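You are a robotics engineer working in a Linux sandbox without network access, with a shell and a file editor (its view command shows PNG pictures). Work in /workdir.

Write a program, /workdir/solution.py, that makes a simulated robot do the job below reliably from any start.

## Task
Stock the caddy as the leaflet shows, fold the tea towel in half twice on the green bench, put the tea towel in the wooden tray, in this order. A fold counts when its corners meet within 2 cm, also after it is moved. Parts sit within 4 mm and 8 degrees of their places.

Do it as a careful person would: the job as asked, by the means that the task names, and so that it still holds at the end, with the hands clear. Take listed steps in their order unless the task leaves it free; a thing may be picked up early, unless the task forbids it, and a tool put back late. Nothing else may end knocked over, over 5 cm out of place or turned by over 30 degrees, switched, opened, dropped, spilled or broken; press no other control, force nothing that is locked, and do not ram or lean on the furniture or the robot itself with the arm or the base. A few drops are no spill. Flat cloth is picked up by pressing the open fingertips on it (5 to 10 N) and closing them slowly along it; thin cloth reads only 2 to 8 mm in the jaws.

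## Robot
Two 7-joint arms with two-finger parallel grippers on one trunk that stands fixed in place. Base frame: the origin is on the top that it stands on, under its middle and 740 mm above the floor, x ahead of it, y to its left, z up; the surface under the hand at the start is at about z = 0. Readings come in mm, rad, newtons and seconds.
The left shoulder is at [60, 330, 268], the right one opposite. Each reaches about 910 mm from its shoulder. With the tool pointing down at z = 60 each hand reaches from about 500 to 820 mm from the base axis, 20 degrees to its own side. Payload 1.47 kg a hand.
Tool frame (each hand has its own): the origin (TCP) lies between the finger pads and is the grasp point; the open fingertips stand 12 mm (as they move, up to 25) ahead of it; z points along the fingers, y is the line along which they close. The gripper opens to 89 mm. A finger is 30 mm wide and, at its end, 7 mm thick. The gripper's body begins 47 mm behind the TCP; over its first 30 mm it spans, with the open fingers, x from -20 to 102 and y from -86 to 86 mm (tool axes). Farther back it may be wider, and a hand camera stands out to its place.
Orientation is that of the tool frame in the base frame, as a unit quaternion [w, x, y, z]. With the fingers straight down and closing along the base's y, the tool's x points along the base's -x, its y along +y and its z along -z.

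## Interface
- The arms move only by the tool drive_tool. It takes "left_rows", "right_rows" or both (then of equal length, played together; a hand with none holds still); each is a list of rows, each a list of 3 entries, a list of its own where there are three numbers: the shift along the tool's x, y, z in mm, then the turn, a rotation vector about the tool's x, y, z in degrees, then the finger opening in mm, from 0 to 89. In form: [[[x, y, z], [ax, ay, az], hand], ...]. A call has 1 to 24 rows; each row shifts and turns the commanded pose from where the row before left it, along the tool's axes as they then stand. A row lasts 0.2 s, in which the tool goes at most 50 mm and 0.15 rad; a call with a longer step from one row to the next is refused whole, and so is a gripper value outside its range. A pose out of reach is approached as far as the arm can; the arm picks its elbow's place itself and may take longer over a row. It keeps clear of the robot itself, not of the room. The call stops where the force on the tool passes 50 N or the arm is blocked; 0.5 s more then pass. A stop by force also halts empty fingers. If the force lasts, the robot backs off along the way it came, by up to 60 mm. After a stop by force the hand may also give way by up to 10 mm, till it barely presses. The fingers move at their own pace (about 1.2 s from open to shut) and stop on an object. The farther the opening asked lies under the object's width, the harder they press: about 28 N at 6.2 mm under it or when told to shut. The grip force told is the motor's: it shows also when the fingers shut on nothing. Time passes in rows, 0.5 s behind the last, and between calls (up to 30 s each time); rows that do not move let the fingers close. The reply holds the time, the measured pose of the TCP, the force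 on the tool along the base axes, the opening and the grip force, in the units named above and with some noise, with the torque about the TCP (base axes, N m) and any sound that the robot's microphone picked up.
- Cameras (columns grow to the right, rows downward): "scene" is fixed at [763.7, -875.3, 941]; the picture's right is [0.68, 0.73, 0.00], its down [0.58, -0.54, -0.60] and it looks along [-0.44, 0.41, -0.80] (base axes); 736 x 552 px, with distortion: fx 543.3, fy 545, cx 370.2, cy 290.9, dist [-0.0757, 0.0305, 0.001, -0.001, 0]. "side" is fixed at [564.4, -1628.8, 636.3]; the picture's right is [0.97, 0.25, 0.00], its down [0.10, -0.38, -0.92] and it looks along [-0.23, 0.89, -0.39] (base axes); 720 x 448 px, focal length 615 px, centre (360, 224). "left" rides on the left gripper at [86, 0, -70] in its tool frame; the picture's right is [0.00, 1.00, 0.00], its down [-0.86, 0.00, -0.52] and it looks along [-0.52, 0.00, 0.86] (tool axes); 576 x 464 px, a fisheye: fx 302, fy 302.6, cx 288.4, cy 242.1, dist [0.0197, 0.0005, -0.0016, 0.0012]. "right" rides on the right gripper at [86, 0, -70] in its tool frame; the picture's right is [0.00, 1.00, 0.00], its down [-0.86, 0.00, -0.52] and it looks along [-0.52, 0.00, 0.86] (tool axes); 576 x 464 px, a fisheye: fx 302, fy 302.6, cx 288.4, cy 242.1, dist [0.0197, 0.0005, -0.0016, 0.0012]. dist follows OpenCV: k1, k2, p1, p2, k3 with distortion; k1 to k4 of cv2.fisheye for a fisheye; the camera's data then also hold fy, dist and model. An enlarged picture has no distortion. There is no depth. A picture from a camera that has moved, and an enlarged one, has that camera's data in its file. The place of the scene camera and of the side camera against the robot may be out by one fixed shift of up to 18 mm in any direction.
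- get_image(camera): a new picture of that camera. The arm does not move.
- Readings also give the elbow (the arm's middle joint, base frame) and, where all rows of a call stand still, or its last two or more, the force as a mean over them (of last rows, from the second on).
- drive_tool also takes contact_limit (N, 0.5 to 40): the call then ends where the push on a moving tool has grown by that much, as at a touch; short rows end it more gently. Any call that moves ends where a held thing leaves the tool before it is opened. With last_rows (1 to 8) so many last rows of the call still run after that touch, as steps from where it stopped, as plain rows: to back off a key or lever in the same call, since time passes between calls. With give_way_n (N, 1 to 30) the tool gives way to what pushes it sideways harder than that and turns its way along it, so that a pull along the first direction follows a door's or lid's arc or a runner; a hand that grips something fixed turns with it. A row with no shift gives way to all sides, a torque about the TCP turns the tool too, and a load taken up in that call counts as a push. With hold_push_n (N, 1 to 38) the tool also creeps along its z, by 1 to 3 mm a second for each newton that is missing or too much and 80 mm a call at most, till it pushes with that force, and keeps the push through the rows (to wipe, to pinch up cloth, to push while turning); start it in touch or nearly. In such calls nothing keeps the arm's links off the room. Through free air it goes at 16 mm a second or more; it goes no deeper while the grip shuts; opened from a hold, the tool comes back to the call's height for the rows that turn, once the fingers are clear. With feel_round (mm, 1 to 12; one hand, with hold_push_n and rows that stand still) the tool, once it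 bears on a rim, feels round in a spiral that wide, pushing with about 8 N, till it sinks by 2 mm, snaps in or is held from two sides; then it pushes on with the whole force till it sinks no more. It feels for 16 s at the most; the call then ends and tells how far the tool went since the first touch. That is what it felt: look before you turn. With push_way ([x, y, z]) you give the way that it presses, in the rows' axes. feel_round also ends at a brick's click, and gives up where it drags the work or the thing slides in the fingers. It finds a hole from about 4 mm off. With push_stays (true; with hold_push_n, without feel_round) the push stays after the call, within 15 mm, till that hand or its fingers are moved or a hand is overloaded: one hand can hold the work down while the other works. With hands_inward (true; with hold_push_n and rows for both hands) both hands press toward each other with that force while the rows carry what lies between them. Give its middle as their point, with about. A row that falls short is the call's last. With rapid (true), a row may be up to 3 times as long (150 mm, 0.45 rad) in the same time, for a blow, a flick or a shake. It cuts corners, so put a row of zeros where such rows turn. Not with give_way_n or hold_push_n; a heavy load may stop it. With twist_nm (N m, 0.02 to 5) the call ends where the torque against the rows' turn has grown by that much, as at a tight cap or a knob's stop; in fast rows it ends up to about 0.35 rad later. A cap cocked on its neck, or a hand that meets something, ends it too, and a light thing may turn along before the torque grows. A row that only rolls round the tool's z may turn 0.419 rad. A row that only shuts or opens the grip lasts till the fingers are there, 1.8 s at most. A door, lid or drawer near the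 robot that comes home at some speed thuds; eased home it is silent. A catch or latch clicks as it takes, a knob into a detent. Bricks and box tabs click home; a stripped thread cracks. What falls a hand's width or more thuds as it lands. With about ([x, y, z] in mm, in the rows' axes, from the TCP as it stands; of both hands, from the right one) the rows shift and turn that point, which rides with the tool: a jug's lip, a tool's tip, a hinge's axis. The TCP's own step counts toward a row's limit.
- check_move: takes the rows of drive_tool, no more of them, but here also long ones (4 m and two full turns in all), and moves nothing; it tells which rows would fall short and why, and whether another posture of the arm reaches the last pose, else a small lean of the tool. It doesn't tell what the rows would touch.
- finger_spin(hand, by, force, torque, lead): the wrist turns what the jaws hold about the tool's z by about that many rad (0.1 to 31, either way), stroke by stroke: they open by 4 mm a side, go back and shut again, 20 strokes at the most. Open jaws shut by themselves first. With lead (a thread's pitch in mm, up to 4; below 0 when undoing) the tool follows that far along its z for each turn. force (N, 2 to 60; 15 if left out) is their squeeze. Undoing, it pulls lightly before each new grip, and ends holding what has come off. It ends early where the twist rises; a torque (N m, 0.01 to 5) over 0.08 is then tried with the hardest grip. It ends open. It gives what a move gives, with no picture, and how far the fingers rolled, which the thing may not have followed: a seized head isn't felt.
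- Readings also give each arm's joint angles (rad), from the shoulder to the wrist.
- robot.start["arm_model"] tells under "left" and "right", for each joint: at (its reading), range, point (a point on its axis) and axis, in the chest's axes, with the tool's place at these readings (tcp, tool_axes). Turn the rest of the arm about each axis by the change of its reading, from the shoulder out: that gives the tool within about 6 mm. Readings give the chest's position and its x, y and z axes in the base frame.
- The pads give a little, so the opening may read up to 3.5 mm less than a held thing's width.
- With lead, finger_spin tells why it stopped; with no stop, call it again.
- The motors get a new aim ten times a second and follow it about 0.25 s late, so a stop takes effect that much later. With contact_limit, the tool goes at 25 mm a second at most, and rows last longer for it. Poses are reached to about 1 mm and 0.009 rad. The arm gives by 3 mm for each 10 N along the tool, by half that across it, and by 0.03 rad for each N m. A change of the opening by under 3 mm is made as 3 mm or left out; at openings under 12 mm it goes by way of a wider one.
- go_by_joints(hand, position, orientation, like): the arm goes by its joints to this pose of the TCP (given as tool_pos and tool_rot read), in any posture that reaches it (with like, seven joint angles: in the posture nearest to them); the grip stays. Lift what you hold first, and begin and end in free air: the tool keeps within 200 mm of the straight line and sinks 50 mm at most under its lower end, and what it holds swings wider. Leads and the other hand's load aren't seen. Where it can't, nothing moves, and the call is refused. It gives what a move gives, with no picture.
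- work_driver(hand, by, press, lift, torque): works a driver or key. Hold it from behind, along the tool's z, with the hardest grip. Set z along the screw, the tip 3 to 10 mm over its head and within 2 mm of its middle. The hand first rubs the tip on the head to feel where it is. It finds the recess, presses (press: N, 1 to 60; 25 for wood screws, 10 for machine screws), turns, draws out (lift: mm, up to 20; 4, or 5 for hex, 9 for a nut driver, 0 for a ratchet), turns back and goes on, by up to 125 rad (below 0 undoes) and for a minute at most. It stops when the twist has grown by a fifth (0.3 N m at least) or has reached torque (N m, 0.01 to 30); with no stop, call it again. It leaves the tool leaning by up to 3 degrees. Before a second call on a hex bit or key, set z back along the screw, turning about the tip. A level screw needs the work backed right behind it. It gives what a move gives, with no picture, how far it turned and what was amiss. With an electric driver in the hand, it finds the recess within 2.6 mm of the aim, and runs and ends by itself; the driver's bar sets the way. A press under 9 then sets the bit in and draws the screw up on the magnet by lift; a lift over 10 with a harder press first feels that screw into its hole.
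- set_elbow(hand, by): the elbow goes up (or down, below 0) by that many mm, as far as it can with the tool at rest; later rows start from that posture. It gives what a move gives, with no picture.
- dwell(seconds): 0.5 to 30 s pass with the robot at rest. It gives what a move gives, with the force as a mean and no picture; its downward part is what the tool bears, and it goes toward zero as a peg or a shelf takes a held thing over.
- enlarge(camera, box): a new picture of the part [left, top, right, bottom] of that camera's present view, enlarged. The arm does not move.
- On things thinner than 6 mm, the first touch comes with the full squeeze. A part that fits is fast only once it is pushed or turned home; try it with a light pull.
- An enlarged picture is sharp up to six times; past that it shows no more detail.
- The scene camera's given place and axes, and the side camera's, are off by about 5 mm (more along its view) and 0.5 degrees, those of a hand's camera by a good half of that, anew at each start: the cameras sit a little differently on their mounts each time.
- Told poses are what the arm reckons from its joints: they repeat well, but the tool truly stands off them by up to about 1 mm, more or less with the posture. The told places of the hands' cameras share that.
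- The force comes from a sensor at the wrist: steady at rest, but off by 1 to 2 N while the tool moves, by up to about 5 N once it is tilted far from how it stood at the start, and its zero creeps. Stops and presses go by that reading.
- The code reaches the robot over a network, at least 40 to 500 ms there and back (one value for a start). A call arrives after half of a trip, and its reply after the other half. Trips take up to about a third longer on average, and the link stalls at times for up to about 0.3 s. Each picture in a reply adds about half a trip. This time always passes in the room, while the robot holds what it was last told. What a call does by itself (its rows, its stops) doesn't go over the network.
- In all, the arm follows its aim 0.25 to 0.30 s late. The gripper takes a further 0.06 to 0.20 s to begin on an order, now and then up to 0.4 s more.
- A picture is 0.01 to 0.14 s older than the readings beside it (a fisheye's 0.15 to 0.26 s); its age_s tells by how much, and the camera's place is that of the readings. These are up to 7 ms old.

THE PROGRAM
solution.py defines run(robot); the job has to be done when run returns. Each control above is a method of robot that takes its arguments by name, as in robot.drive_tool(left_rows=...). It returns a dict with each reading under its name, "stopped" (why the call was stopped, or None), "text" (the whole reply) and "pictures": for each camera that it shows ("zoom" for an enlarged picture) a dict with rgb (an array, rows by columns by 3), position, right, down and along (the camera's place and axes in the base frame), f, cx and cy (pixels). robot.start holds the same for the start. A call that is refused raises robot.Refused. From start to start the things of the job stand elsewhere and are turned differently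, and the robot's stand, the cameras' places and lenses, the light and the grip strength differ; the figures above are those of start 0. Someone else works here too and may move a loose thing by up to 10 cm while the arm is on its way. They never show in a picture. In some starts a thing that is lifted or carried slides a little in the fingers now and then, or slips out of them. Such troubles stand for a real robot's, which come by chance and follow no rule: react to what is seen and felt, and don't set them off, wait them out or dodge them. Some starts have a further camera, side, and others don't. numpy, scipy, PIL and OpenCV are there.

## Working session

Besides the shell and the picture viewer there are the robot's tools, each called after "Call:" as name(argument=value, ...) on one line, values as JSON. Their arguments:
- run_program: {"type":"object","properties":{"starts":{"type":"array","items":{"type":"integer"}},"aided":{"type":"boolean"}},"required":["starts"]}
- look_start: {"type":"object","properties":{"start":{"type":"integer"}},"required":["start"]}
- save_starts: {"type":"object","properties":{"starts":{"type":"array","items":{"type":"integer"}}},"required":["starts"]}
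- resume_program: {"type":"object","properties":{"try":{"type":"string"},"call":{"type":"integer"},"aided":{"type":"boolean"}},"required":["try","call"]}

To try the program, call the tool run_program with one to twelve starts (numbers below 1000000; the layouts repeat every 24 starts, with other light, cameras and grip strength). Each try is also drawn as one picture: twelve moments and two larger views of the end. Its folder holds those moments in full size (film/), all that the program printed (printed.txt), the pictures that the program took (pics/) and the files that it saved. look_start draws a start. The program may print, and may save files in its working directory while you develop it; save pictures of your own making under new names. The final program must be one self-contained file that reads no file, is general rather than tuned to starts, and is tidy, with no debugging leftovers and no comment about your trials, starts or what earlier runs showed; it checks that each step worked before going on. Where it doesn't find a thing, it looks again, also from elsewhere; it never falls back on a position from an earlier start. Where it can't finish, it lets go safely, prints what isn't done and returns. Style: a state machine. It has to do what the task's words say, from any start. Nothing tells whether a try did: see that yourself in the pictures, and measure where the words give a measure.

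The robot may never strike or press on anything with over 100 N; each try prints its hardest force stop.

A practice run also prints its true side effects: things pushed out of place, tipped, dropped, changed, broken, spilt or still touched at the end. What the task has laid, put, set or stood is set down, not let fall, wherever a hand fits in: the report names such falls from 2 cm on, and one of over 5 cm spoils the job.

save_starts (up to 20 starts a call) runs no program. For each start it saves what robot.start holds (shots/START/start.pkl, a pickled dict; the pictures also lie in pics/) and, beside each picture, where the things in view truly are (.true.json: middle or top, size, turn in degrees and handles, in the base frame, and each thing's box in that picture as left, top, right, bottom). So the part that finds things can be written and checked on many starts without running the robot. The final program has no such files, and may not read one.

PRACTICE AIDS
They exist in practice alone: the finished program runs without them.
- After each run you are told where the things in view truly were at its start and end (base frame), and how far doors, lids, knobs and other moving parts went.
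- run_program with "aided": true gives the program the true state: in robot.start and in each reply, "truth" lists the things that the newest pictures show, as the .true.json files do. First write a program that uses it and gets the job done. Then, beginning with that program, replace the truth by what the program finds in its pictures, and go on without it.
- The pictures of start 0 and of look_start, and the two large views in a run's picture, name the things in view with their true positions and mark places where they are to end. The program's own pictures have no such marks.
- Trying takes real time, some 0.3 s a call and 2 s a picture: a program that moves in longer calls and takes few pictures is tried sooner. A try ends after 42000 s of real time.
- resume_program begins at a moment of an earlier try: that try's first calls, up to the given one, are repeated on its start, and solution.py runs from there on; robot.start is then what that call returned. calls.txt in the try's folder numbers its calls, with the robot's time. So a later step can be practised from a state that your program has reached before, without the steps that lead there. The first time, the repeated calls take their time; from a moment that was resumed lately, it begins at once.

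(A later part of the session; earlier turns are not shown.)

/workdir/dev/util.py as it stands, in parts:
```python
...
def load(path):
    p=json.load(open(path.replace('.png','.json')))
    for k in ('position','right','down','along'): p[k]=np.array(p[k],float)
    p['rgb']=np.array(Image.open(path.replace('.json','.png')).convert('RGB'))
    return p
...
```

```bash
cd /workdir && ls -la dev runs && cat dev/base.py
```

```text
dev:
total 44
drwxr-xr-x 2 agent agent 4096 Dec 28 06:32 .
drwxr-xr-x 8 agent agent 4096 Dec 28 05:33 ..
-rw-r--r-- 1 agent agent 7743 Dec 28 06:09 base.py
-rw-r--r-- 1 agent agent 3314 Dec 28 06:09 exp3.py
-rw-r--r-- 1 agent agent 3360 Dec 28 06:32 exp4.py
-rw-r--r-- 1 agent agent 1170 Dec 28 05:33 kin.py
-rwxr-xr-x 1 agent agent  244 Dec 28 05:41 last.sh
-rwxr-xr-x 1 agent agent  318 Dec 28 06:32 logs.sh
-rwxr-xr-x 1 agent agent  716 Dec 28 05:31 mont.py
-rw-r--r-- 1 agent agent  992 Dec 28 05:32 util.py

runs:
total 112
drwxr-xr-x 28 agent agent 4096 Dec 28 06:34 .
drwxr-xr-x  8 agent agent 4096 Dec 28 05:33 ..
drwxr-xr-x  4 agent agent 4096 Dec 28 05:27 003_start0
drwxr-xr-x  4 agent agent 4096 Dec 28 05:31 004_start0
drwxr-xr-x  4 agent agent 4096 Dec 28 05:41 005_start2
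drwxr-xr-x  4 agent agent 4096 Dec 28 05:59 006_start2
drwxr-xr-x  4 agent agent 4096 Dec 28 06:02 006_start3
drwxr-xr-x  4 agent agent 4096 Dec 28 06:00 006_start4
drwxr-xr-x  4 agent agent 4096 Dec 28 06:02 006_start5
drwxr-xr-x  4 agent agent 4096 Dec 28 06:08 007_start14
drwxr-xr-x  4 agent agent 4096 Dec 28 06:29 008_start14
drwxr-xr-x  4 agent agent 4096 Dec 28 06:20 008_start15
drwxr-xr-x  4 agent agent 4096 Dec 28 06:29 008_start16
drwxr-xr-x  4 agent agent 4096 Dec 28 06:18 008_start2
drwxr-xr-x  4 agent agent 4096 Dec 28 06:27 008_start4
drwxr-xr-x  4 agent agent 4096 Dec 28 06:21 008_start8
drwxr-xr-x  4 agent agent 4096 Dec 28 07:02 009_start0
drwxr-xr-x  4 agent agent 4096 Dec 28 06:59 009_start1
drwxr-xr-x  4 agent agent 4096 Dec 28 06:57 009_start12
drwxr-xr-x  4 agent agent 4096 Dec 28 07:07 009_start13
drwxr-xr-x  4 agent agent 4096 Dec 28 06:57 009_start14
drwxr-xr-x  4 agent agent 4096 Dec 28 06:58 009_start16
drwxr-xr-x  4 agent agent 4096 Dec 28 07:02 009_start18
drwxr-xr-x  4 agent agent 4096 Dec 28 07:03 009_start2
drwxr-xr-x  4 agent agent 4096 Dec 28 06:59 009_start4
drwxr-xr-x  4 agent agent 4096 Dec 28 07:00 009_start6
drwxr-xr-x  4 agent agent 4096 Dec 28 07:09 009_start7
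drwxr-xr-x  4 agent agent 4096 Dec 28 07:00 009_start8
import numpy as np, cv2, pickle
from scipy.spatial.transform import Rotation as Rot

def quat_to_mat(q):
    return Rot.from_quat([q[1], q[2], q[3], q[0]]).as_matrix()
def mat_to_quat(R):
    x, y, z, w = Rot.from_matrix(R).as_quat()
    return [float(w), float(x), float(y), float(z)]
def down(yaw=0.0):
    return Rot.from_euler('z', yaw, degrees=True).as_matrix() @ np.diag([-1., 1., -1.])
class B:
    def __init__(s, robot):
        s.r = robot; s.last = robot.start
        s.gap = {h: min(89., robot.start[h+'_finger_gap']) for h in ('left','right')}
    def pose(s, h):
        return np.array(s.last[h+'_tool_pos']), quat_to_mat(s.last[h+'_tool_rot'])
    def rows(s, h, p1, R1, gap=None, step=40., ang=0.13):
        p0, R0 = s.pose(h)
        if gap is not None: s.gap[h] = gap
        p1 = np.array(p1, float)
        rv = Rot.from_matrix(R0.T @ R1).as_rotvec()
        n = int(max(1, np.ceil(np.linalg.norm(p1-p0)/step), np.ceil(np.linalg.norm(rv)/ang)))
        out = []
        for i in range(n):
            Ri = R0 @ Rot.from_rotvec(rv*i/n).as_matrix()
            out.append([(Ri.T @ (p1-p0)/n).tolist(), np.degrees(rv/n).tolist(), s.gap[h]])
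        return out
    def move(s, h, p1, R1, gap=None, **kw):
        rows = s.rows(h, p1, R1, gap, kw.pop('step', 40.))
        for i in range(0, len(rows), 24):
            s.last = s.r.drive_tool(**{h+'_rows': rows[i:i+24]}, **kw)
        print(h, np.round(p1), '->', s.last[h+'_tool_pos'], s.last['stopped'], s.last[h+'_joint angles'], list(s.last['pictures']))
        return s.last

def project(pic, P):
    P = np.atleast_2d(np.array(P, float)) - np.array(pic['position'])
    c = P @ np.array([pic['right'], pic['down'], pic['along']]).T
    fy = pic.get('fy', pic['f']); m = pic.get('model')
    if m == 'fisheye':
        r = np.hypot(c[:, 0], c[:, 1]); t = np.arctan2(r, c[:, 2]); k = pic['dist']
        s = t*(1+k[0]*t**2+k[1]*t**4+k[2]*t**6+k[3]*t**8)/np.maximum(r, 1e-9)
        x, y = c[:, 0]*s, c[:, 1]*s
    else:
        x, y = c[:, 0]/c[:, 2], c[:, 1]/c[:, 2]
        if m == 'radial':
            k1, k2, p1, p2, k3 = pic['dist']; r2 = x*x+y*y; g = 1+k1*r2+k2*r2**2+k3*r2**3
            x, y = x*g+2*p1*x*y+p2*(r2+2*x*x), y*g+p1*(r2+2*y*y)+2*p2*x*y
    return np.c_[pic['f']*x+pic['cx'], fy*y+pic['cy']]

def zoom(robot, cam, pic, P, half):
    u, v = project(pic, P)[0]
    h, w = pic['rgb'].shape[:2]
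    hv = half*h/w
    u = np.clip(u, half, w-half); v = np.clip(v, hv, h-hv)
    r = robot.enlarge(camera=cam, box=[int(u-half), int(v-hv), int(u+half), int(v+hv)])
    print('zoom', cam, [int(u-half), int(v-hv), int(u+half), int(v+hv)], r['text'], {k: v for k, v in r['pictures']['zoom'].items() if k != 'rgb'})
    return r['pictures']['zoom']
def pitch(a): return Rot.from_euler('y', a, degrees=True).as_matrix()
def lean(az, t):
    """wrist leans toward azimuth az by t degrees"""
    return Rot.from_rotvec(np.radians(t)*np.array([-np.sin(np.radians(az)), np.cos(np.radians(az)), 0])).as_matrix()
def log(*a):
    with open('log.txt','a') as f: print(*a, file=f)
def show(r, tag=''):
    log(tag, r['clock'], r['stopped'], *[f"{h[0]}: {r[h+'_tool_pos']} F{r[h+'_wrist_force']} gap {r[h+'_finger_gap']} {r[h+'_finger_force']}" for h in ('left','right')])
def path(b, ways, step=40., ang=0.13, tag='', **kw):
    """ways: {hand: [(p,R,gap),...]} equal lengths"""
    cur = {h: b.pose(h) for h in ways}; rows = {h: [] for h in ways}
    for k in range(len(next(iter(ways.values())))):
        n = 1
        for h in ways:
            p1, R1, g = ways[h][k]; p0, R0 = cur[h]
            n = max(n, np.ceil(np.linalg.norm(np.array(p1)-p0)/step), np.ceil(Rot.from_matrix(R0.T@R1).magnitude()/ang))
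        n = int(n)
        for h in ways:
            p1, R1, g = ways[h][k]; p0, R0 = cur[h]; p1 = np.array(p1, float)
            if g is not None: b.gap[h] = g
            rv = Rot.from_matrix(R0.T@R1).as_rotvec()
            for i in range(n):
                Ri = R0 @ Rot.from_rotvec(rv*i/n).as_matrix()
                rows[h].append([(Ri.T@(p1-p0)/n).tolist(), np.degrees(rv/n).tolist(), b.gap[h]])
            cur[h] = (p1, R1)
    N = len(next(iter(rows.values())))
    for i in range(0, N, 24):
        b.last = b.r.drive_tool(**{h+'_rows': rows[h][i:i+24] for h in rows}, **kw)
        if b.last['stopped']: break
    show(b.last, tag)
    return b.last
def still(b, h, gaps, tag='', **kw):
    hs = [h] if isinstance(h, str) else h
    b.last = b.r.drive_tool(**{h+'_rows': [[[0,0,0],[0,0,0],float(g)] for g in gaps] for h in hs}, **kw)
    for h in hs: b.gap[h] = float(gaps[-1])
    show(b.last, tag); 
    if 0: print('    ', [l for l in b.last['text'].split('\n') if not l.startswith(('left_','right_','chest','clock'))])
    return b.last
def zoomq(robot, cam, P, half):
    pic = PICS[cam]
    u, v = project(pic, P)[0]
    h, w = pic['rgb'].shape[:2]
    hv = half*h/w
    u = np.clip(u, half, w-half); v = np.clip(v, hv, h-hv)
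    return robot.enlarge(camera=cam, box=[int(u-half), int(v-hv), int(u+half), int(v+hv)])['pictures']['zoom']
PICS = {}
def getpics(robot):
    for c in ('scene', 'side'):
        PICS[c] = robot.start.get('pictures', {}).get(c) or robot.get_image(camera=c)['pictures'][c]
def pinch(b, h, p, R, gap, push=7, n=10):
    p = np.array(p, float)
    path(b, {h: [(p+[0,0,36], R, gap)]}, tag='over')
    path(b, {h: [(p+[0,0,10], R, gap)]}, step=4, contact_limit=4, tag='touch')
    still(b, h, [gap]*3+list(np.linspace(gap,0,n))+[0]*3, hold_push_n=push, tag='pinch')

def pair(c, a, half, z, gap, fwd=0, spread=(6,0)):
    d = np.array([np.cos(np.radians(a)), np.sin(np.radians(a)), 0]); c = np.array([c[0], c[1], z])
    F = lean(a+90, fwd)
    return {'left': (c+half*d, F@lean(a, spread[0])@down(a+180), gap), 'right': (c-half*d, F@lean(a+180, spread[1])@down(a), gap)}
def wide(c, a, half, z, gap, fwd=0):
    n = np.array([-np.sin(np.radians(a)), np.cos(np.radians(a)), 0]); c = np.array([c[0], c[1], z])
    F = lean(a, fwd)
    return {'left': (c+half*n, F@down(a+90), gap), 'right': (c-half*n, F@down(a+90), gap)}
def go(b, ps, **kw):
    r = path(b, {h: [p[h] for p in ps] for h in ('left','right')}, **kw)
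    log('    want', ps[-1]['left'][0].round(), ps[-1]['right'][0].round(), 'el', r['left_elbow'], r['right_elbow'], r['left_joint angles'], r['right_joint angles'])
    return r
def corners(robot, tag):
    r = robot.get_image(camera='scene')
    for t in r['truth']['things'] if isinstance(r['truth'], dict) else r['truth']:
        if t['name'] == 'tea towel':
            c = np.array(t['own_corners']); d = np.linalg.norm(c[:,None]-c[None], axis=2)
            log('##', tag, c.astype(int).tolist(), 'd01 %.0f d23 %.0f max %.0f' % (d[0,1], d[2,3], d.max()), t['centre'], t['top_z'], t['lies_open'])
            return c, np.array(t['centre'])
def dirv(a): return np.array([np.cos(np.radians(a)), np.sin(np.radians(a))])
IDS = {(384.7, -72.2, 345.2): 0, (459.4, -56.3, 230.6): 1, (454.8, -86.5, 271.0): 2, (455.0, -85.5, 288.8): 3, (462.4, -22.4, 311.7): 4, (462.9, -5.9, 307.7): 5, (387.0, -60.1, 293.4): 6, (390.0, -34.9, 312.4): 7, (462.8, -18.5, 276.0): 8, (461.7, -29.6, 340.3): 9, (388.5, -48.7, 296.2): 10, (463.3, -8.0, 352.5): 11, (454.8, -85.1, 288.8): 12, (461.8, -26.7, 299.6): 13, (454.3, -89.9, 270.9): 14, (389.9, -36.6, 279.3): 15, (458.0, -69.3, 231.5): 16, (389.5, -41.6, 303.5): 17, (491.8, -80.0, 231.0): 18, (462.8, -6.6, 269.2): 19, (518.0, -4.3, 277.6): 20, (462.8, -7.0, 345.6): 21, (388.4, -52.2, 322.3): 22, (389.7, -41.6, 280.7): 23, (456.2, -79.1, 282.1): 24, (389.3, -44.1, 312.6): 25, (506.5, -12.8, 284.2): 26, (389.1, -43.9, 308.2): 27}
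def start_id(robot):
    p = np.array(robot.start["left_tool_pos"])
    return IDS[min(IDS, key=lambda k: np.abs(p-k).sum())]
```

```bash
cd /workdir && cat dev/exp4.py && cat dev/last.sh dev/logs.sh dev/mont.py dev/util.py dev/kin.py
```

```text
def rel(c, C, a):
    d, n = dirv(a), dirv(a+90)
    log('##    rel', [(int(round((p[:2]-C)@d)), int(round((p[:2]-C)@n)), int(p[2])) for p in c])
def run(robot):
    b = B(robot); getpics(robot)
    T = [(70,10,'on',70),(70,6,'on',70),(70,15,'on',70),(80,10,'on',80),(80,6,'off',80),(80,15,'on',80),(88,10,'on',88),(88,6,'off',70),(88,15,'off',88),(70,10,'off',60),(80,10,'off',70),(88,10,'off',80)]
    V = T[[0,1,2,4,6,7,8,12,13,14,16,18].index(start_id(robot))]
    g2, push, mode, g3 = V; half = 57
    log('## variant', V)
    g1 = 50; C0 = np.array([302,-303.]); a0 = -1.0; both = ['left','right']
    path(b, {'right': [([300,-650,300], down(0), g1), ([330,-550,200], down(60), g1)], 'left': [([420,-100,250], down(0), g1), ([400,-120,200], down(80), g1)]})
    go(b, [wide(C0,a0,162,130,g1), wide(C0,a0,162,33,g1)])
    go(b, [wide(C0,a0,162,25,g1)], step=4)
    still(b, both, [g1]*3+list(np.linspace(g1,0,8))+[0]*2, hold_push_n=8, tag='pinch')
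    a = 27; C = np.array([344,-291.]); d = dirv(a)
    go(b, [wide(C0,a0,163,60,0), wide(C0+[-5,0],5,164,180,0), wide(C-75*d+[0,6],a-2,164,180,0)], step=18)
    go(b, [wide(C-68*d+[0,4],a-1,164,150,0), wide(C-8*d,a,164,92,0,10), wide(C+56*d,a,163,34,0,20)], step=12)
    still(b, both, [10,20,30])
    go(b, [wide(C+80*d,a,163,90,30,20), wide(C+70*d,a,163,200,g2,0)])
    c, m = corners(robot, 'fold1')
    e = (c[0]+c[1]-c[2]-c[3])[:2]; a = np.degrees(np.arctan2(e[1], e[0]))-90; d = dirv(a)
    C = c[:,:2].mean(0); C = C + d*((m[:2]-C)@d)
    log('## C', C.round(), round(a,1)); rel(c, C, a)
    go(b, [pair(C+[40,0],a+20,120,200,g2), pair(C,a,half,130,g2), pair(C,a,half,40,g2)])
    go(b, [pair(C,a,half,26-(g2-40)*.2,g2)], step=5)
    still(b, both, [g2]*3+list(np.linspace(g2,0,10))+[0]*2, hold_push_n=push, tag='## pinch')
    zoomq(robot,'side',[*C,20],70)
    rel(corners(robot, 'pinched')[0], C, a)
    go(b, [pair(C,a,half,60,0), pair(C+[40,20],a+10,half+2,225,0)], step=18)
    go(b, [pair([490,-190],90,half+2,225,0)], step=20, ang=.08, tag='## hang')
    zoomq(robot,'side',[490,-190,110],90)
    corners(robot, 'hang')
    go(b, [pair([478,-185],90,half+2,190,0), pair([400,-185],90,half+2,115,0,5), pair([318,-185],90,half+1,38,0,12)], step=12)
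    still(b, both, [12,24,36])
    go(b, [pair([305,-185],90,half+1,75,36,12), pair([330,-185],90,half+40,200,g3)])
    zoomq(robot,'side',[400,-185,0],70)
    c, m = corners(robot, 'fold2')
    x0 = c[:,0].mean()-172
    C = np.array([x0+(g3/2+10 if mode == 'on' else g3/2-10), m[1]])
    go(b, [pair(C,90,half,130,g3), pair(C,90,half,50,g3)])
    go(b, [pair(C,90,half,28-(g3-40)*.2,g3)], step=5)
    zoomq(robot,'side',[*C,20],70)
    still(b, both, [g3]*3+list(np.linspace(g3,0,10))+[0]*2, hold_push_n=push, tag='## pinch')
    zoomq(robot,'side',[*C,20],70)
    corners(robot, 'pinched')
    go(b, [pair(C+[10,0],90,half,60,0), pair(C+[100,0],90,half+1,190,0), pair(C+[120,0],90,half+1,245,0)], step=18)
    go(b, [pair([412,10],90,half+1,245,0)], step=20, tag='## hang')
    corners(robot, 'hang')
    L = 135 if mode == 'on' else 160
    go(b, [pair([412,10],90,half+1,L+42,0), pair([400,10],90,half+1,L+20,0), pair([410-L+8,10],90,half,44,0,10)], step=12)
    still(b, both, [12,24,36])
    go(b, [pair([410-L,10],90,half,80,36,10), pair([430,-60],90,half+60,200,36)])
    corners(robot, 'tray')
    zoomq(robot,'scene',[320,10,20],70)
#!/bin/bash
# montage of the program's pictures of the newest (or given) run: last.sh cols [run] 
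cd /workdir; R=${2:-$(ls -d runs/* | tail -1)}; F=$(ls $R/pics/*.png | grep -v '/000_' | grep -E "${G:-.}"); dev/mont.py tmp/a.png $1 $F; echo $R
#!/bin/bash
cd /workdir; for r in $(ls -dv runs/$1*); do echo -n "${r#runs/} "; grep -E '^##' $r/log.txt | sed -E 's/^## //; s/ [0-9.]+ None l: .*\] gap ([0-9.]+) ([0-9.]+) r: .* gap ([0-9.]+) (.*)/ gaps \1(\2) \3(\4)/; s/, /,/g; s/ \[[-0-9.,]+\] ([0-9.]+) [0-9.]+$/ top \1/' | grep -vE "${X:-^$}" | cut -c1-150; done
#!/usr/bin/env python3
"""mont.py out.png cols files...  (suffix :r rotates 180; env S scales)"""
import sys, os
from PIL import Image, ImageDraw
out, cols, *fs = sys.argv[1:]; cols=int(cols); S=float(os.environ.get('S',1))
ims=[]
for f in fs:
    r=f.endswith(':r'); f=f[:-2] if r else f
    im=Image.open(f).convert('RGB')
    if r: im=im.rotate(180)
    if S!=1: im=im.resize((int(im.width*S),int(im.height*S)),Image.LANCZOS)
    ImageDraw.Draw(im).text((3,3),'/'.join(f.split('/')[-3::2]),fill=(255,0,255)); ims.append(im)
w=max(i.width for i in ims); h=max(i.height for i in ims)
M=Image.new('RGB',(w*cols,h*((len(ims)+cols-1)//cols)))
for k,i in enumerate(ims): M.paste(i,(w*(k%cols),h*(k//cols)))
M.save(out)
import json, numpy as np, cv2, sys
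sys.path.insert(0,'/workdir/dev')
from base import *
from PIL import Image
def load(path):
    p=json.load(open(path.replace('.png','.json')))
    for k in ('position','right','down','along'): p[k]=np.array(p[k],float)
    p['rgb']=np.array(Image.open(path.replace('.json','.png')).convert('RGB'))
    return p
def ortho(p,x0,x1,y0,y1,z,s=1.0):
    """rows = x, cols = y"""
    xs=np.arange(x0,x1,s); ys=np.arange(y0,y1,s)
    X,Y=np.meshgrid(xs,ys,indexing='ij')
    uv=project(p,np.c_[X.ravel(),Y.ravel(),np.full(X.size,z)]).astype(np.float32)
    return cv2.remap(p['rgb'],uv[:,0].reshape(X.shape),uv[:,1].reshape(X.shape),cv2.INTER_LINEAR)
def ray(p,uv):
    uv=np.atleast_2d(np.array(uv,float))
    x=(uv[:,0]-p['cx'])/p['f']; y=(uv[:,1]-p['cy'])/p.get('fy',p['f'])
    assert 'model' not in p
    return x[:,None]*p['right']+y[:,None]*p['down']+p['along']
def onz(p,uv,z):
    d=ray(p,uv); return p['position']+d*((z-p['position'][2])/d[:,2])[:,None]
import numpy as np, pickle
from scipy.spatial.transform import Rotation as Rot
class Kin:
    def __init__(s, start, h):
        m=start['arm_model'][h]; c=np.array(start['chest position'])
        s.q0=np.array(m['at']); s.rng=np.array(m['range']); s.pt=np.array(m['point'])+c; s.ax=np.array(m['axis']); s.ax/=np.linalg.norm(s.ax,axis=1)[:,None]
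        s.tcp=np.array(m['tcp'])+c; s.R=np.array(m['tool_axes']).T
    def fk(s,q):
        R=np.eye(3); t=np.zeros(3); P=[];A=[]
        for i in range(7):
            P.append(R@s.pt[i]+t); A.append(R@s.ax[i])
            Ri=Rot.from_rotvec(s.ax[i]*(q[i]-s.q0[i])).as_matrix()
            t=t+R@(s.pt[i]-Ri@s.pt[i]); R=R@Ri
        return R@s.tcp+t,R@s.R,np.array(P),np.array(A)
    def ik(s,p,R,q,n=200):
        q=np.array(q,float)
        for k in range(n):
            p1,R1,P,A=s.fk(q)
            e=np.r_[(p-p1)/300,Rot.from_matrix(R@R1.T).as_rotvec()]
            if np.abs(e).max()<1e-3: return q,True
            J=np.vstack([np.cross(A,p1-P).T/300,A.T])
            e*=min(1,.2/np.linalg.norm(e))
            q=np.clip(q+J.T@np.linalg.solve(J@J.T+1e-3*np.eye(6),e),s.rng[:,0],s.rng[:,1])
        return q,False
```

```bash
cd /workdir && ls runs/009_start0 runs/009_start0/pics runs/009_start0/film && X='^$' dev/logs.sh 009 | head -60
```

```text
runs/009_start0:
calls.txt
film
film.png
log.txt
pics
printed.txt
solution.py

runs/009_start0/film:
00_0s.png
01_14s.png
02_22s.png
03_31s.png
04_47s.png
05_54s.png
06_60s.png
07_79s.png
08_86s.png
09_91s.png
10_97s.png
11_97s.png

runs/009_start0/pics:
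000_left.json
000_left.png
000_right.json
000_right.png
000_scene.json
000_scene.png
000_side.json
000_side.png
012_scene.json
012_scene.png
018_zoom.json
018_zoom.png
019_scene.json
019_scene.png
023_zoom.json
023_zoom.png
024_scene.json
024_scene.png
029_zoom.json
029_zoom.png
030_scene.json
030_scene.png
033_zoom.json
033_zoom.png
036_zoom.json
036_zoom.png
037_scene.json
037_scene.png
041_scene.json
041_scene.png
047_scene.json
047_scene.png
048_zoom.json
048_zoom.png
009_start0 variant (70,10,'on',70)
fold1 [[216,-136,1],[201,-159,1],[359,-481,1],[359,-470,1]] d01 27 d23 11 max 373 top 17.0
C [ 343. -284.] 24.6
   rel [(-53,188,1),(-77,173,1),(-67,-185,1),(-63,-175,1)]
pinch gaps 6.3(3.4) 3.5(28.0)
pinched [[238,-155,1],[220,-179,1],[345,-452,2],[351,-443,1]] d01 30 d23 11 max 316 top 32.0
   rel [(-41,161,1),(-68,147,1),(-68,-153,2),(-59,-148,1)]
hang gaps 3.5(28.6) 3.1(27.8)
hang [[483,-206,21],[485,-265,54],[499,-268,52],[485,-262,56]] d01 68 d23 16 max 71 top 229.0
fold2 [[472,-196,1],[448,-259,1],[474,-269,1],[468,-254,1]] d01 67 d23 16 max 73 top 33.0
pinch gaps 5.2(20.1) 7.3(24.2)
pinched [[469,-181,1],[430,-260,1],[445,-272,1],[444,-253,1]] d01 88 d23 19 max 94 top 45.0
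hang gaps 4.9(19.0) 5.2(18.8)
hang [[432,-5,94],[402,-66,131],[419,-68,115],[414,-46,122]] d01 77 d23 24 max 77 top 262.0
tray [[419,10,6],[372,-72,6],[395,-79,6],[372,-45,6]] d01 95 d23 41 max 95 top 53.0
009_start1 variant (70,6,'on',70)
fold1 [[218,-138,1],[203,-162,1],[360,-487,1],[359,-473,1]] d01 28 d23 14 max 377 top 17.0
C [ 344. -288.] 24.3
   rel [(-53,189,1),(-76,173,1),(-67,-188,1),(-62,-174,1)]
pinch gaps 3.6(25.9) 6.0(3.5)
pinched [[226,-169,1],[210,-196,1],[346,-456,1],[358,-448,1]] d01 31 d23 14 max 311 top 27.0
   rel [(-58,157,1),(-84,139,1),(-67,-154,1),(-53,-151,1)]
hang gaps 3.6(25.7) 5.7(2.9)
hang [[477,-232,30],[488,-256,50],[497,-264,46],[488,-232,34]] d01 33 d23 35 max 41 top 220.0
fold2 [[459,-224,1],[445,-260,1],[477,-262,1],[486,-224,1]] d01 39 d23 39 max 55 top 26.0
pinch gaps 6.9(15.2) 5.1(26.7)
pinched [[436,-224,1],[427,-263,1],[446,-264,1],[461,-224,1]] d01 40 d23 43 max 52 top 35.0
hang gaps 6.3(14.3) 5.1(27.2)
hang [[404,-29,105],[415,-72,130],[420,-66,124],[431,-46,116]] d01 51 d23 24 max 51 top 252.0
tray [[377,-39,6],[369,-75,6],[392,-77,6],[405,-39,6]] d01 37 d23 40 max 51 top 46.0
009_start2 variant (70,15,'on',70)
fold1 [[207,-147,1],[200,-163,1],[360,-486,2],[361,-475,1]] d01 17 d23 11 max 372 top 18.0
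C [ 341. -289.] 25.7
   rel [(-59,186,1),(-72,175,1),(-69,-185,2),(-63,-176,1)]
pinch gaps 4.0(22.2) 3.2(23.6)
pinched [[243,-160,1],[236,-178,1],[346,-454,2],[354,-446,1]] d01 19 d23 11 max 312 top 31.0
   rel [(-32,159,1),(-46,146,1),(-67,-151,2),(-57,-147,1)]
hang gaps 3.5(21.7) 3.2(22.7)
hang [[477,-230,33],[472,-259,55],[498,-247,49],[491,-230,48]] d01 37 d23 18 max 37 top 229.0
fold2 [[451,-233,1],[452,-255,1],[476,-249,1],[473,-229,2]] d01 22 d23 20 max 33 top 31.0
pinch gaps 8.5(27.7) 5.2(19.1)
pinched [[433,-232,1],[432,-262,1],[443,-250,6],[449,-227,14]] d01 30 d23 25 max 41 top 38.0
hang gaps 5.5(21.8) 4.8(17.8)
hang [[391,-35,102],[402,-69,116],[422,-61,113],[414,-32,107]] d01 38 d23 31 max 42 top 254.0
tray [[377,-42,6],[386,-70,6],[394,-66,12],[396,-36,10]] d01 29 d23 30 max 36 top 42.0
009_start4 variant (80,10,'on',80)
fold1 [[217,-139,1],[200,-161,1],[359,-487,1],[361,-473,1]] d01 28 d23 14 max 376 top 17.0
C [ 343. -288.] 24.7
   rel [(-52,188,1),(-77,175,1),(-69,-188,1),(-61,-176,1)]
pinch gaps 8.1(3.0) 12.3(26.2)
pinched [[237,-169,1],[219,-193,1],[344,-457,1],[346,-443,1]] d01 30 d23 14 max 307 top 38.0
   rel [(-47,152,1),(-73,138,1),(-70,-154,1),(-62,-142,1)]
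hang gaps 4.8(25.6) 5.3(5.7)
hang [[478,-231,46],[483,-264,63],[495,-256,51],[489,-227,44]] d01 37 d23 30 max 42 top 234.0
fold2 [[463,-230,1],[434,-265,1],[471,-257,1],[475,-226,1]] d01 45 d23 31 max 57 top 30.0
pinch gaps 7.6(19.9) 6.4(20.7)
pinched [[440,-230,1],[411,-266,1],[433,-264,1],[445,-231,3]] d01 46 d23 35 max 49 top 39.0
hang gaps 5.9(15.6) 6.4(20.8)
hang [[422,-28,116],[429,-62,132],[434,-69,130],[425,-36,119]] d01 38 d23 36 max 45 top 255.0
tray [[390,-31,6],[374,-65,6],[382,-71,6],[393,-39,7]] d01 38 d23 34 max 41 top 52.0
```

View /workdir/start0/pics/000_scene.png

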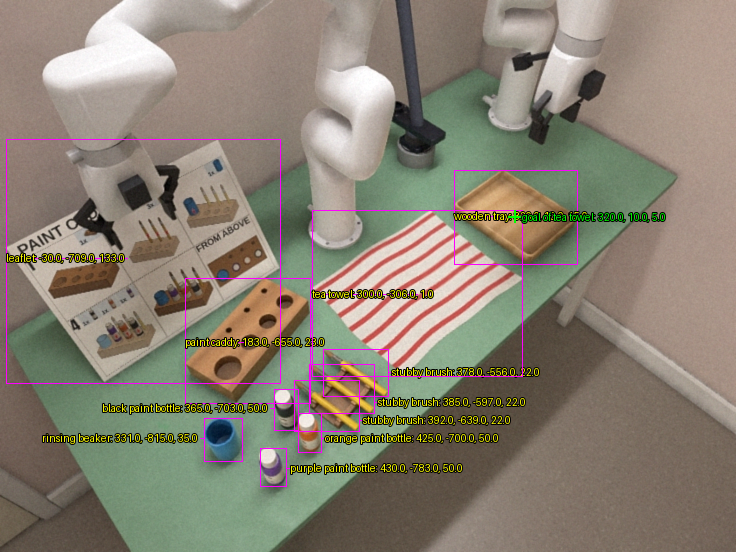

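```bash
cd /workdir && S=0.6 dev/mont.py tmp/a.png 3 runs/009_start2/pics/*zoom.png && S=0.6 dev/mont.py tmp/b.png 3 runs/009_start4/pics/*zoom.png; python3 -c "
import json;print(json.load(open('shots/0/pics/000_scene.true.json')) if 0 else '')"; ls shots/0 shots/0/pics; python3 - <<'E'
import json,glob
f=glob.glob('/workdir/shots/0/pics/*scene*true.json')[0]
d=json.load(open(f))
for t in (d['things'] if isinstance(d,dict) else d):
    if t['name'] in('tea towel','wooden tray'): print(t)
print([k for k in d] if isinstance(d,dict) else '')
E
```

```text
shots/0:
pics
start.pkl

shots/0/pics:
000_left.json
000_left.png
000_left.true.json
000_right.json
000_right.png
000_right.true.json
000_scene.json
000_scene.png
000_scene.true.json
000_side.json
000_side.png
000_side.true.json
{'name': 'tea towel', 'centre': [300.0, -306.0, 1.0], 'corners': [[166.0, -119.0, 1.0], [157.0, -482.0, 1.0], [440.0, -485.0, 1.0], [449.0, -121.0, 1.0]], 'top_z': 3.0, 'own_corners': [[449.0, -121.0, 1.0], [166.0, -119.0, 1.0], [157.0, -482.0, 1.0], [440.0, -485.0, 1.0]], 'lies_open': 1.0, 'box': [312, 210, 522, 376]}
{'name': 'wooden tray', 'centre': [320.0, 10.0, 15.0], 'size': [190.0, 230.0, 30.0], 'yaw': 90.0, 'tilt': 0, 'foot_top_z': [0.0, 30.0], 'box': [454, 170, 577, 264]}
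['time_s', 'things']
```

View /workdir/tmp/a.png

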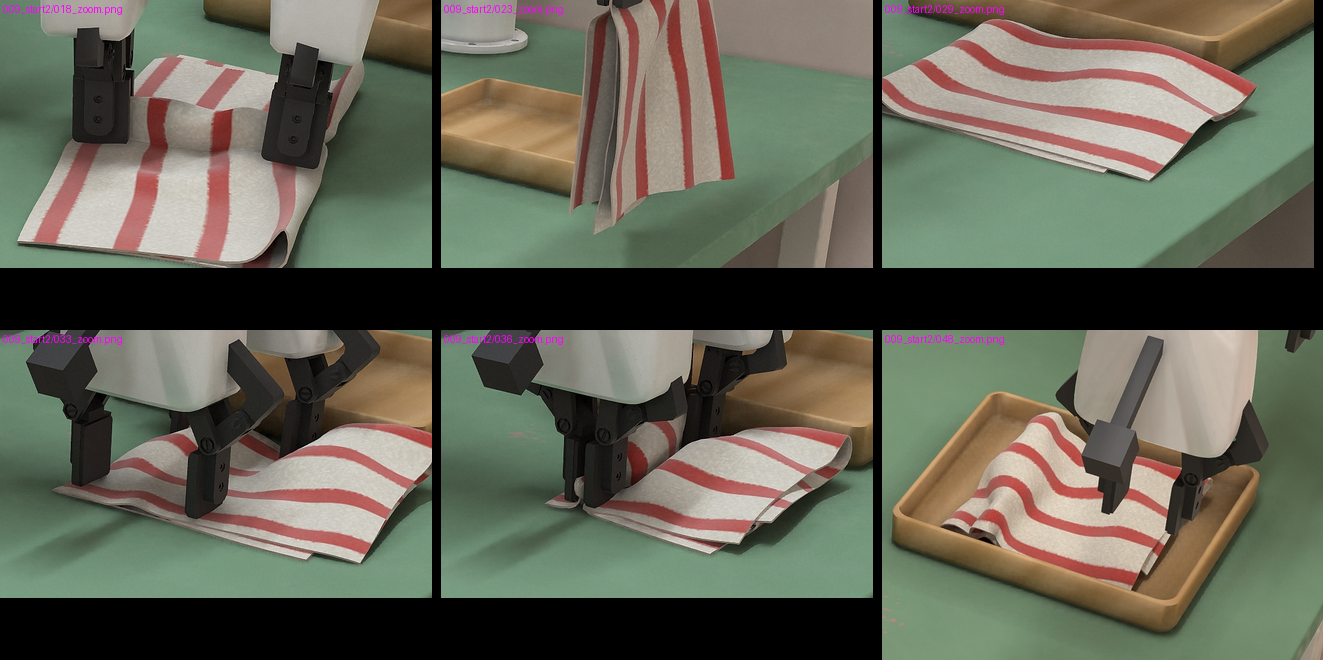

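```bash
cd /workdir && X='^$' dev/logs.sh 009 | tail -n +61 | grep -vE '^C |^fold1|^pinched' | cut -c1-120; which gcc g++ cc clang; python3 -c "import mujoco" ; python3 -c "import numba"; cat runs/009_start2/printed.txt | head -30
```

```text
009_start6 variant (80,6,'off',80)
   rel [(-54,188,1),(-76,173,1),(-67,-186,1),(-63,-175,1)]
pinch gaps 3.6(27.7) 4.8(27.7)
   rel [(-54,149,1),(-78,133,1),(-65,-151,2),(-60,-140,1)]
hang gaps 3.6(27.8) 4.1(27.8)
hang [[484,-237,47],[477,-265,66],[506,-254,51],[499,-243,55]] d01 35 d23 14 max 35 top 229.0
fold2 [[460,-235,1],[417,-267,3],[473,-254,3],[464,-240,3]] d01 54 d23 17 max 57 top 33.0
pinch gaps 8.9(2.9) 7.9(22.1)
hang gaps 4.1(19.4) 5.3(27.9)
hang [[423,-61,98],[423,-92,139],[438,-69,101],[429,-57,105]] d01 51 d23 16 max 51 top 259.0
tray [[378,-65,6],[336,-79,26],[383,-75,7],[377,-61,8]] d01 49 d23 15 max 51 top 34.0
009_start7 variant (80,15,'on',80)
   rel [(-55,188,1),(-74,175,1),(-66,-187,1),(-62,-176,1)]
pinch 67.4 stopped in row 12 (right hand): the force on the tool passed its limit at 59 N (the readings are from after t
   rel [(-57,144,1),(-78,125,1),(-71,-152,2),(-58,-151,1)]
hang gaps 3.6(25.8) 5.2(4.0)
hang [[503,-225,44],[490,-248,59],[556,-226,61],[509,-235,63]] d01 30 d23 48 max 70 top 246.0
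fold2 [[468,-213,1],[449,-268,1],[471,-242,1],[472,-183,1]] d01 58 d23 59 max 88 top 36.0
009_start8 variant (88,10,'on',88)
   rel [(-62,185,1),(-70,177,1),(-69,-186,2),(-63,-176,1)]
pinch gaps 8.4(22.4) 10.8(19.6)
   rel [(-56,150,1),(-61,138,2),(-63,-147,2),(-54,-139,1)]
hang gaps 4.0(27.5) 5.6(4.8)
hang [[477,-235,47],[486,-250,64],[498,-259,57],[490,-243,54]] d01 24 d23 18 max 33 top 229.0
fold2 [[438,-224,1],[434,-241,2],[464,-254,1],[464,-228,1]] d01 17 d23 26 max 40 top 30.0
pinch gaps 6.8(24.0) 6.4(27.7)
hang gaps 6.8(24.2) 6.0(28.2)
hang [[425,-17,124],[425,-47,145],[432,-61,132],[429,-30,124]] d01 37 d23 32 max 45 top 265.0
tray [[389,-21,6],[363,-49,8],[381,-67,6],[391,-32,6]] d01 38 d23 36 max 47 top 48.0
009_start12 variant (88,6,'off',70)
   rel [(-65,185,1),(-67,176,2),(-67,-185,2),(-65,-176,1)]
pinch gaps 6.4(15.9) 10.8(27.6)
   rel [(-58,148,1),(-59,135,3),(-51,-149,2),(-46,-145,1)]
hang gaps 3.6(27.8) 10.0(28.1)
hang [[484,-203,21],[486,-251,61],[503,-238,49],[493,-211,28]] d01 63 d23 36 max 63 top 228.0
fold2 [[483,-199,1],[431,-251,2],[469,-237,1],[484,-206,2]] d01 74 d23 34 max 74 top 29.0
pinch gaps 6.4(22.0) 6.4(28.0)
hang gaps 6.0(21.4) 6.0(27.0)
hang [[430,-20,75],[415,-53,104],[437,-55,102],[430,-12,78]] d01 46 d23 50 max 51 top 249.0
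tray [[409,-12,6],[366,-53,6],[385,-55,6],[407,-5,8]] d01 59 d23 55 max 63 top 37.0
009_start13 variant (88,15,'off',88)
   rel [(-53,188,1),(-77,174,1),(-66,-186,1),(-64,-175,1)]
pinch 63.4 stopped in row 9 (right hand): the force on the tool passed its limit at 55 N (the readings are from after th
   rel [(-47,131,1),(-72,110,1),(-63,-143,1),(-56,-133,1)]
hang gaps 6.0(18.6) 2.7(28.1)
hang [[486,-246,49],[484,-265,68],[499,-238,42],[496,-226,48]] d01 27 d23 14 max 45 top 232.0
fold2 [[453,-234,1],[416,-266,3],[475,-231,1],[454,-218,3]] d01 49 d23 25 max 69 top 34.0
pinch gaps 6.5(18.5) 6.8(20.8)
hang gaps 5.3(27.7) 6.5(19.3)
hang [[415,-59,114],[420,-88,141],[421,-50,100],[417,-34,102]] d01 40 d23 17 max 67 top 263.0
tray [[359,-61,6],[304,-79,17],[386,-50,6],[382,-33,6]] d01 59 d23 17 max 91 top 37.0
009_start14 variant (70,10,'off',60)
   rel [(-66,185,1),(-67,176,3),(-68,-184,2),(-66,-176,1)]
pinch gaps 8.4(22.6) 3.8(26.1)
   rel [(-58,158,1),(-60,147,3),(-73,-150,2),(-73,-145,1)]
hang gaps 3.5(8.9) 3.8(25.5)
hang [[486,-216,40],[477,-228,51],[506,-262,51],[501,-259,53]] d01 19 d23 6 max 51 top 227.0
fold2 [[458,-229,1],[436,-234,1],[459,-269,2],[453,-267,1]] d01 23 d23 6 max 42 top 29.0
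pinch gaps 7.3(21.4) 7.7(15.5)
hang gaps 3.8(25.5) 5.2(26.3)
hang [[399,-58,83],[413,-69,103],[422,-75,91],[412,-69,95]] d01 27 d23 12 max 30 top 256.0
tray [[393,-66,6],[360,-76,8],[392,-79,6],[385,-77,7]] d01 35 d23 7 max 35 top 38.0
009_start16 variant (80,10,'off',70)
   rel [(-53,188,1),(-77,174,1),(-68,-186,1),(-61,-175,1)]
pinch gaps 3.9(23.9) 8.1(4.2)
   rel [(-49,151,1),(-74,136,1),(-66,-152,1),(-58,-142,1)]
hang gaps 3.9(23.9) 5.3(27.8)
hang [[474,-235,45],[477,-269,64],[490,-255,49],[485,-236,47]] d01 39 d23 20 max 39 top 227.0
fold2 [[459,-232,1],[430,-262,2],[471,-250,1],[467,-232,2]] d01 42 d23 18 max 48 top 32.0
pinch gaps 4.4(18.5) 5.5(18.0)
hang gaps 4.4(17.6) 5.3(17.2)
hang [[414,-40,99],[404,-85,133],[424,-65,98],[418,-49,101]] d01 57 d23 17 max 57 top 258.0
tray [[376,-47,6],[324,-79,25],[386,-70,6],[381,-55,7]] d01 64 d23 16 max 65 top 36.0
009_start18 variant (88,10,'off',80)
   rel [(-62,186,1),(-66,177,2),(-66,-186,2),(-62,-178,1)]
pinch gaps 4.4(27.3) 10.8(23.7)
   rel [(-55,149,1),(-61,137,2),(-67,-147,2),(-61,-142,1)]
hang gaps 4.4(27.1) 10.0(23.3)
hang [[480,-201,26],[480,-255,64],[504,-243,50],[484,-202,36]] d01 66 d23 48 max 66 top 230.0
fold2 [[472,-201,1],[421,-255,1],[460,-252,1],[473,-199,2]] d01 74 d23 55 max 76 top 40.0
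pinch gaps 4.4(27.1) 6.8(16.1)
hang gaps 4.4(26.7) 6.4(15.8)
hang [[428,-9,102],[405,-68,146],[428,-74,116],[429,-37,109]] d01 77 d23 38 max 77 top 266.0
tray [[383,-13,6],[331,-73,6],[371,-79,6],[380,-43,6]] d01 79 d23 37 max 79 top 38.0which: no gcc in (/usr/local/sbin:/usr/local/bin:/usr/sbin:/usr/bin:/sbin:/bin)
which: no g++ in (/usr/local/sbin:/usr/local/bin:/usr/sbin:/usr/bin:/sbin:/bin)
which: no cc in (/usr/local/sbin:/usr/local/bin:/usr/sbin:/usr/bin:/sbin:/bin)
which: no clang in (/usr/local/sbin:/usr/local/bin:/usr/sbin:/usr/bin:/sbin:/bin)
Traceback (most recent call last):
  File "<string>", line 1, in <module>
    import numba
ModuleNotFoundError: No module named 'numba'
```

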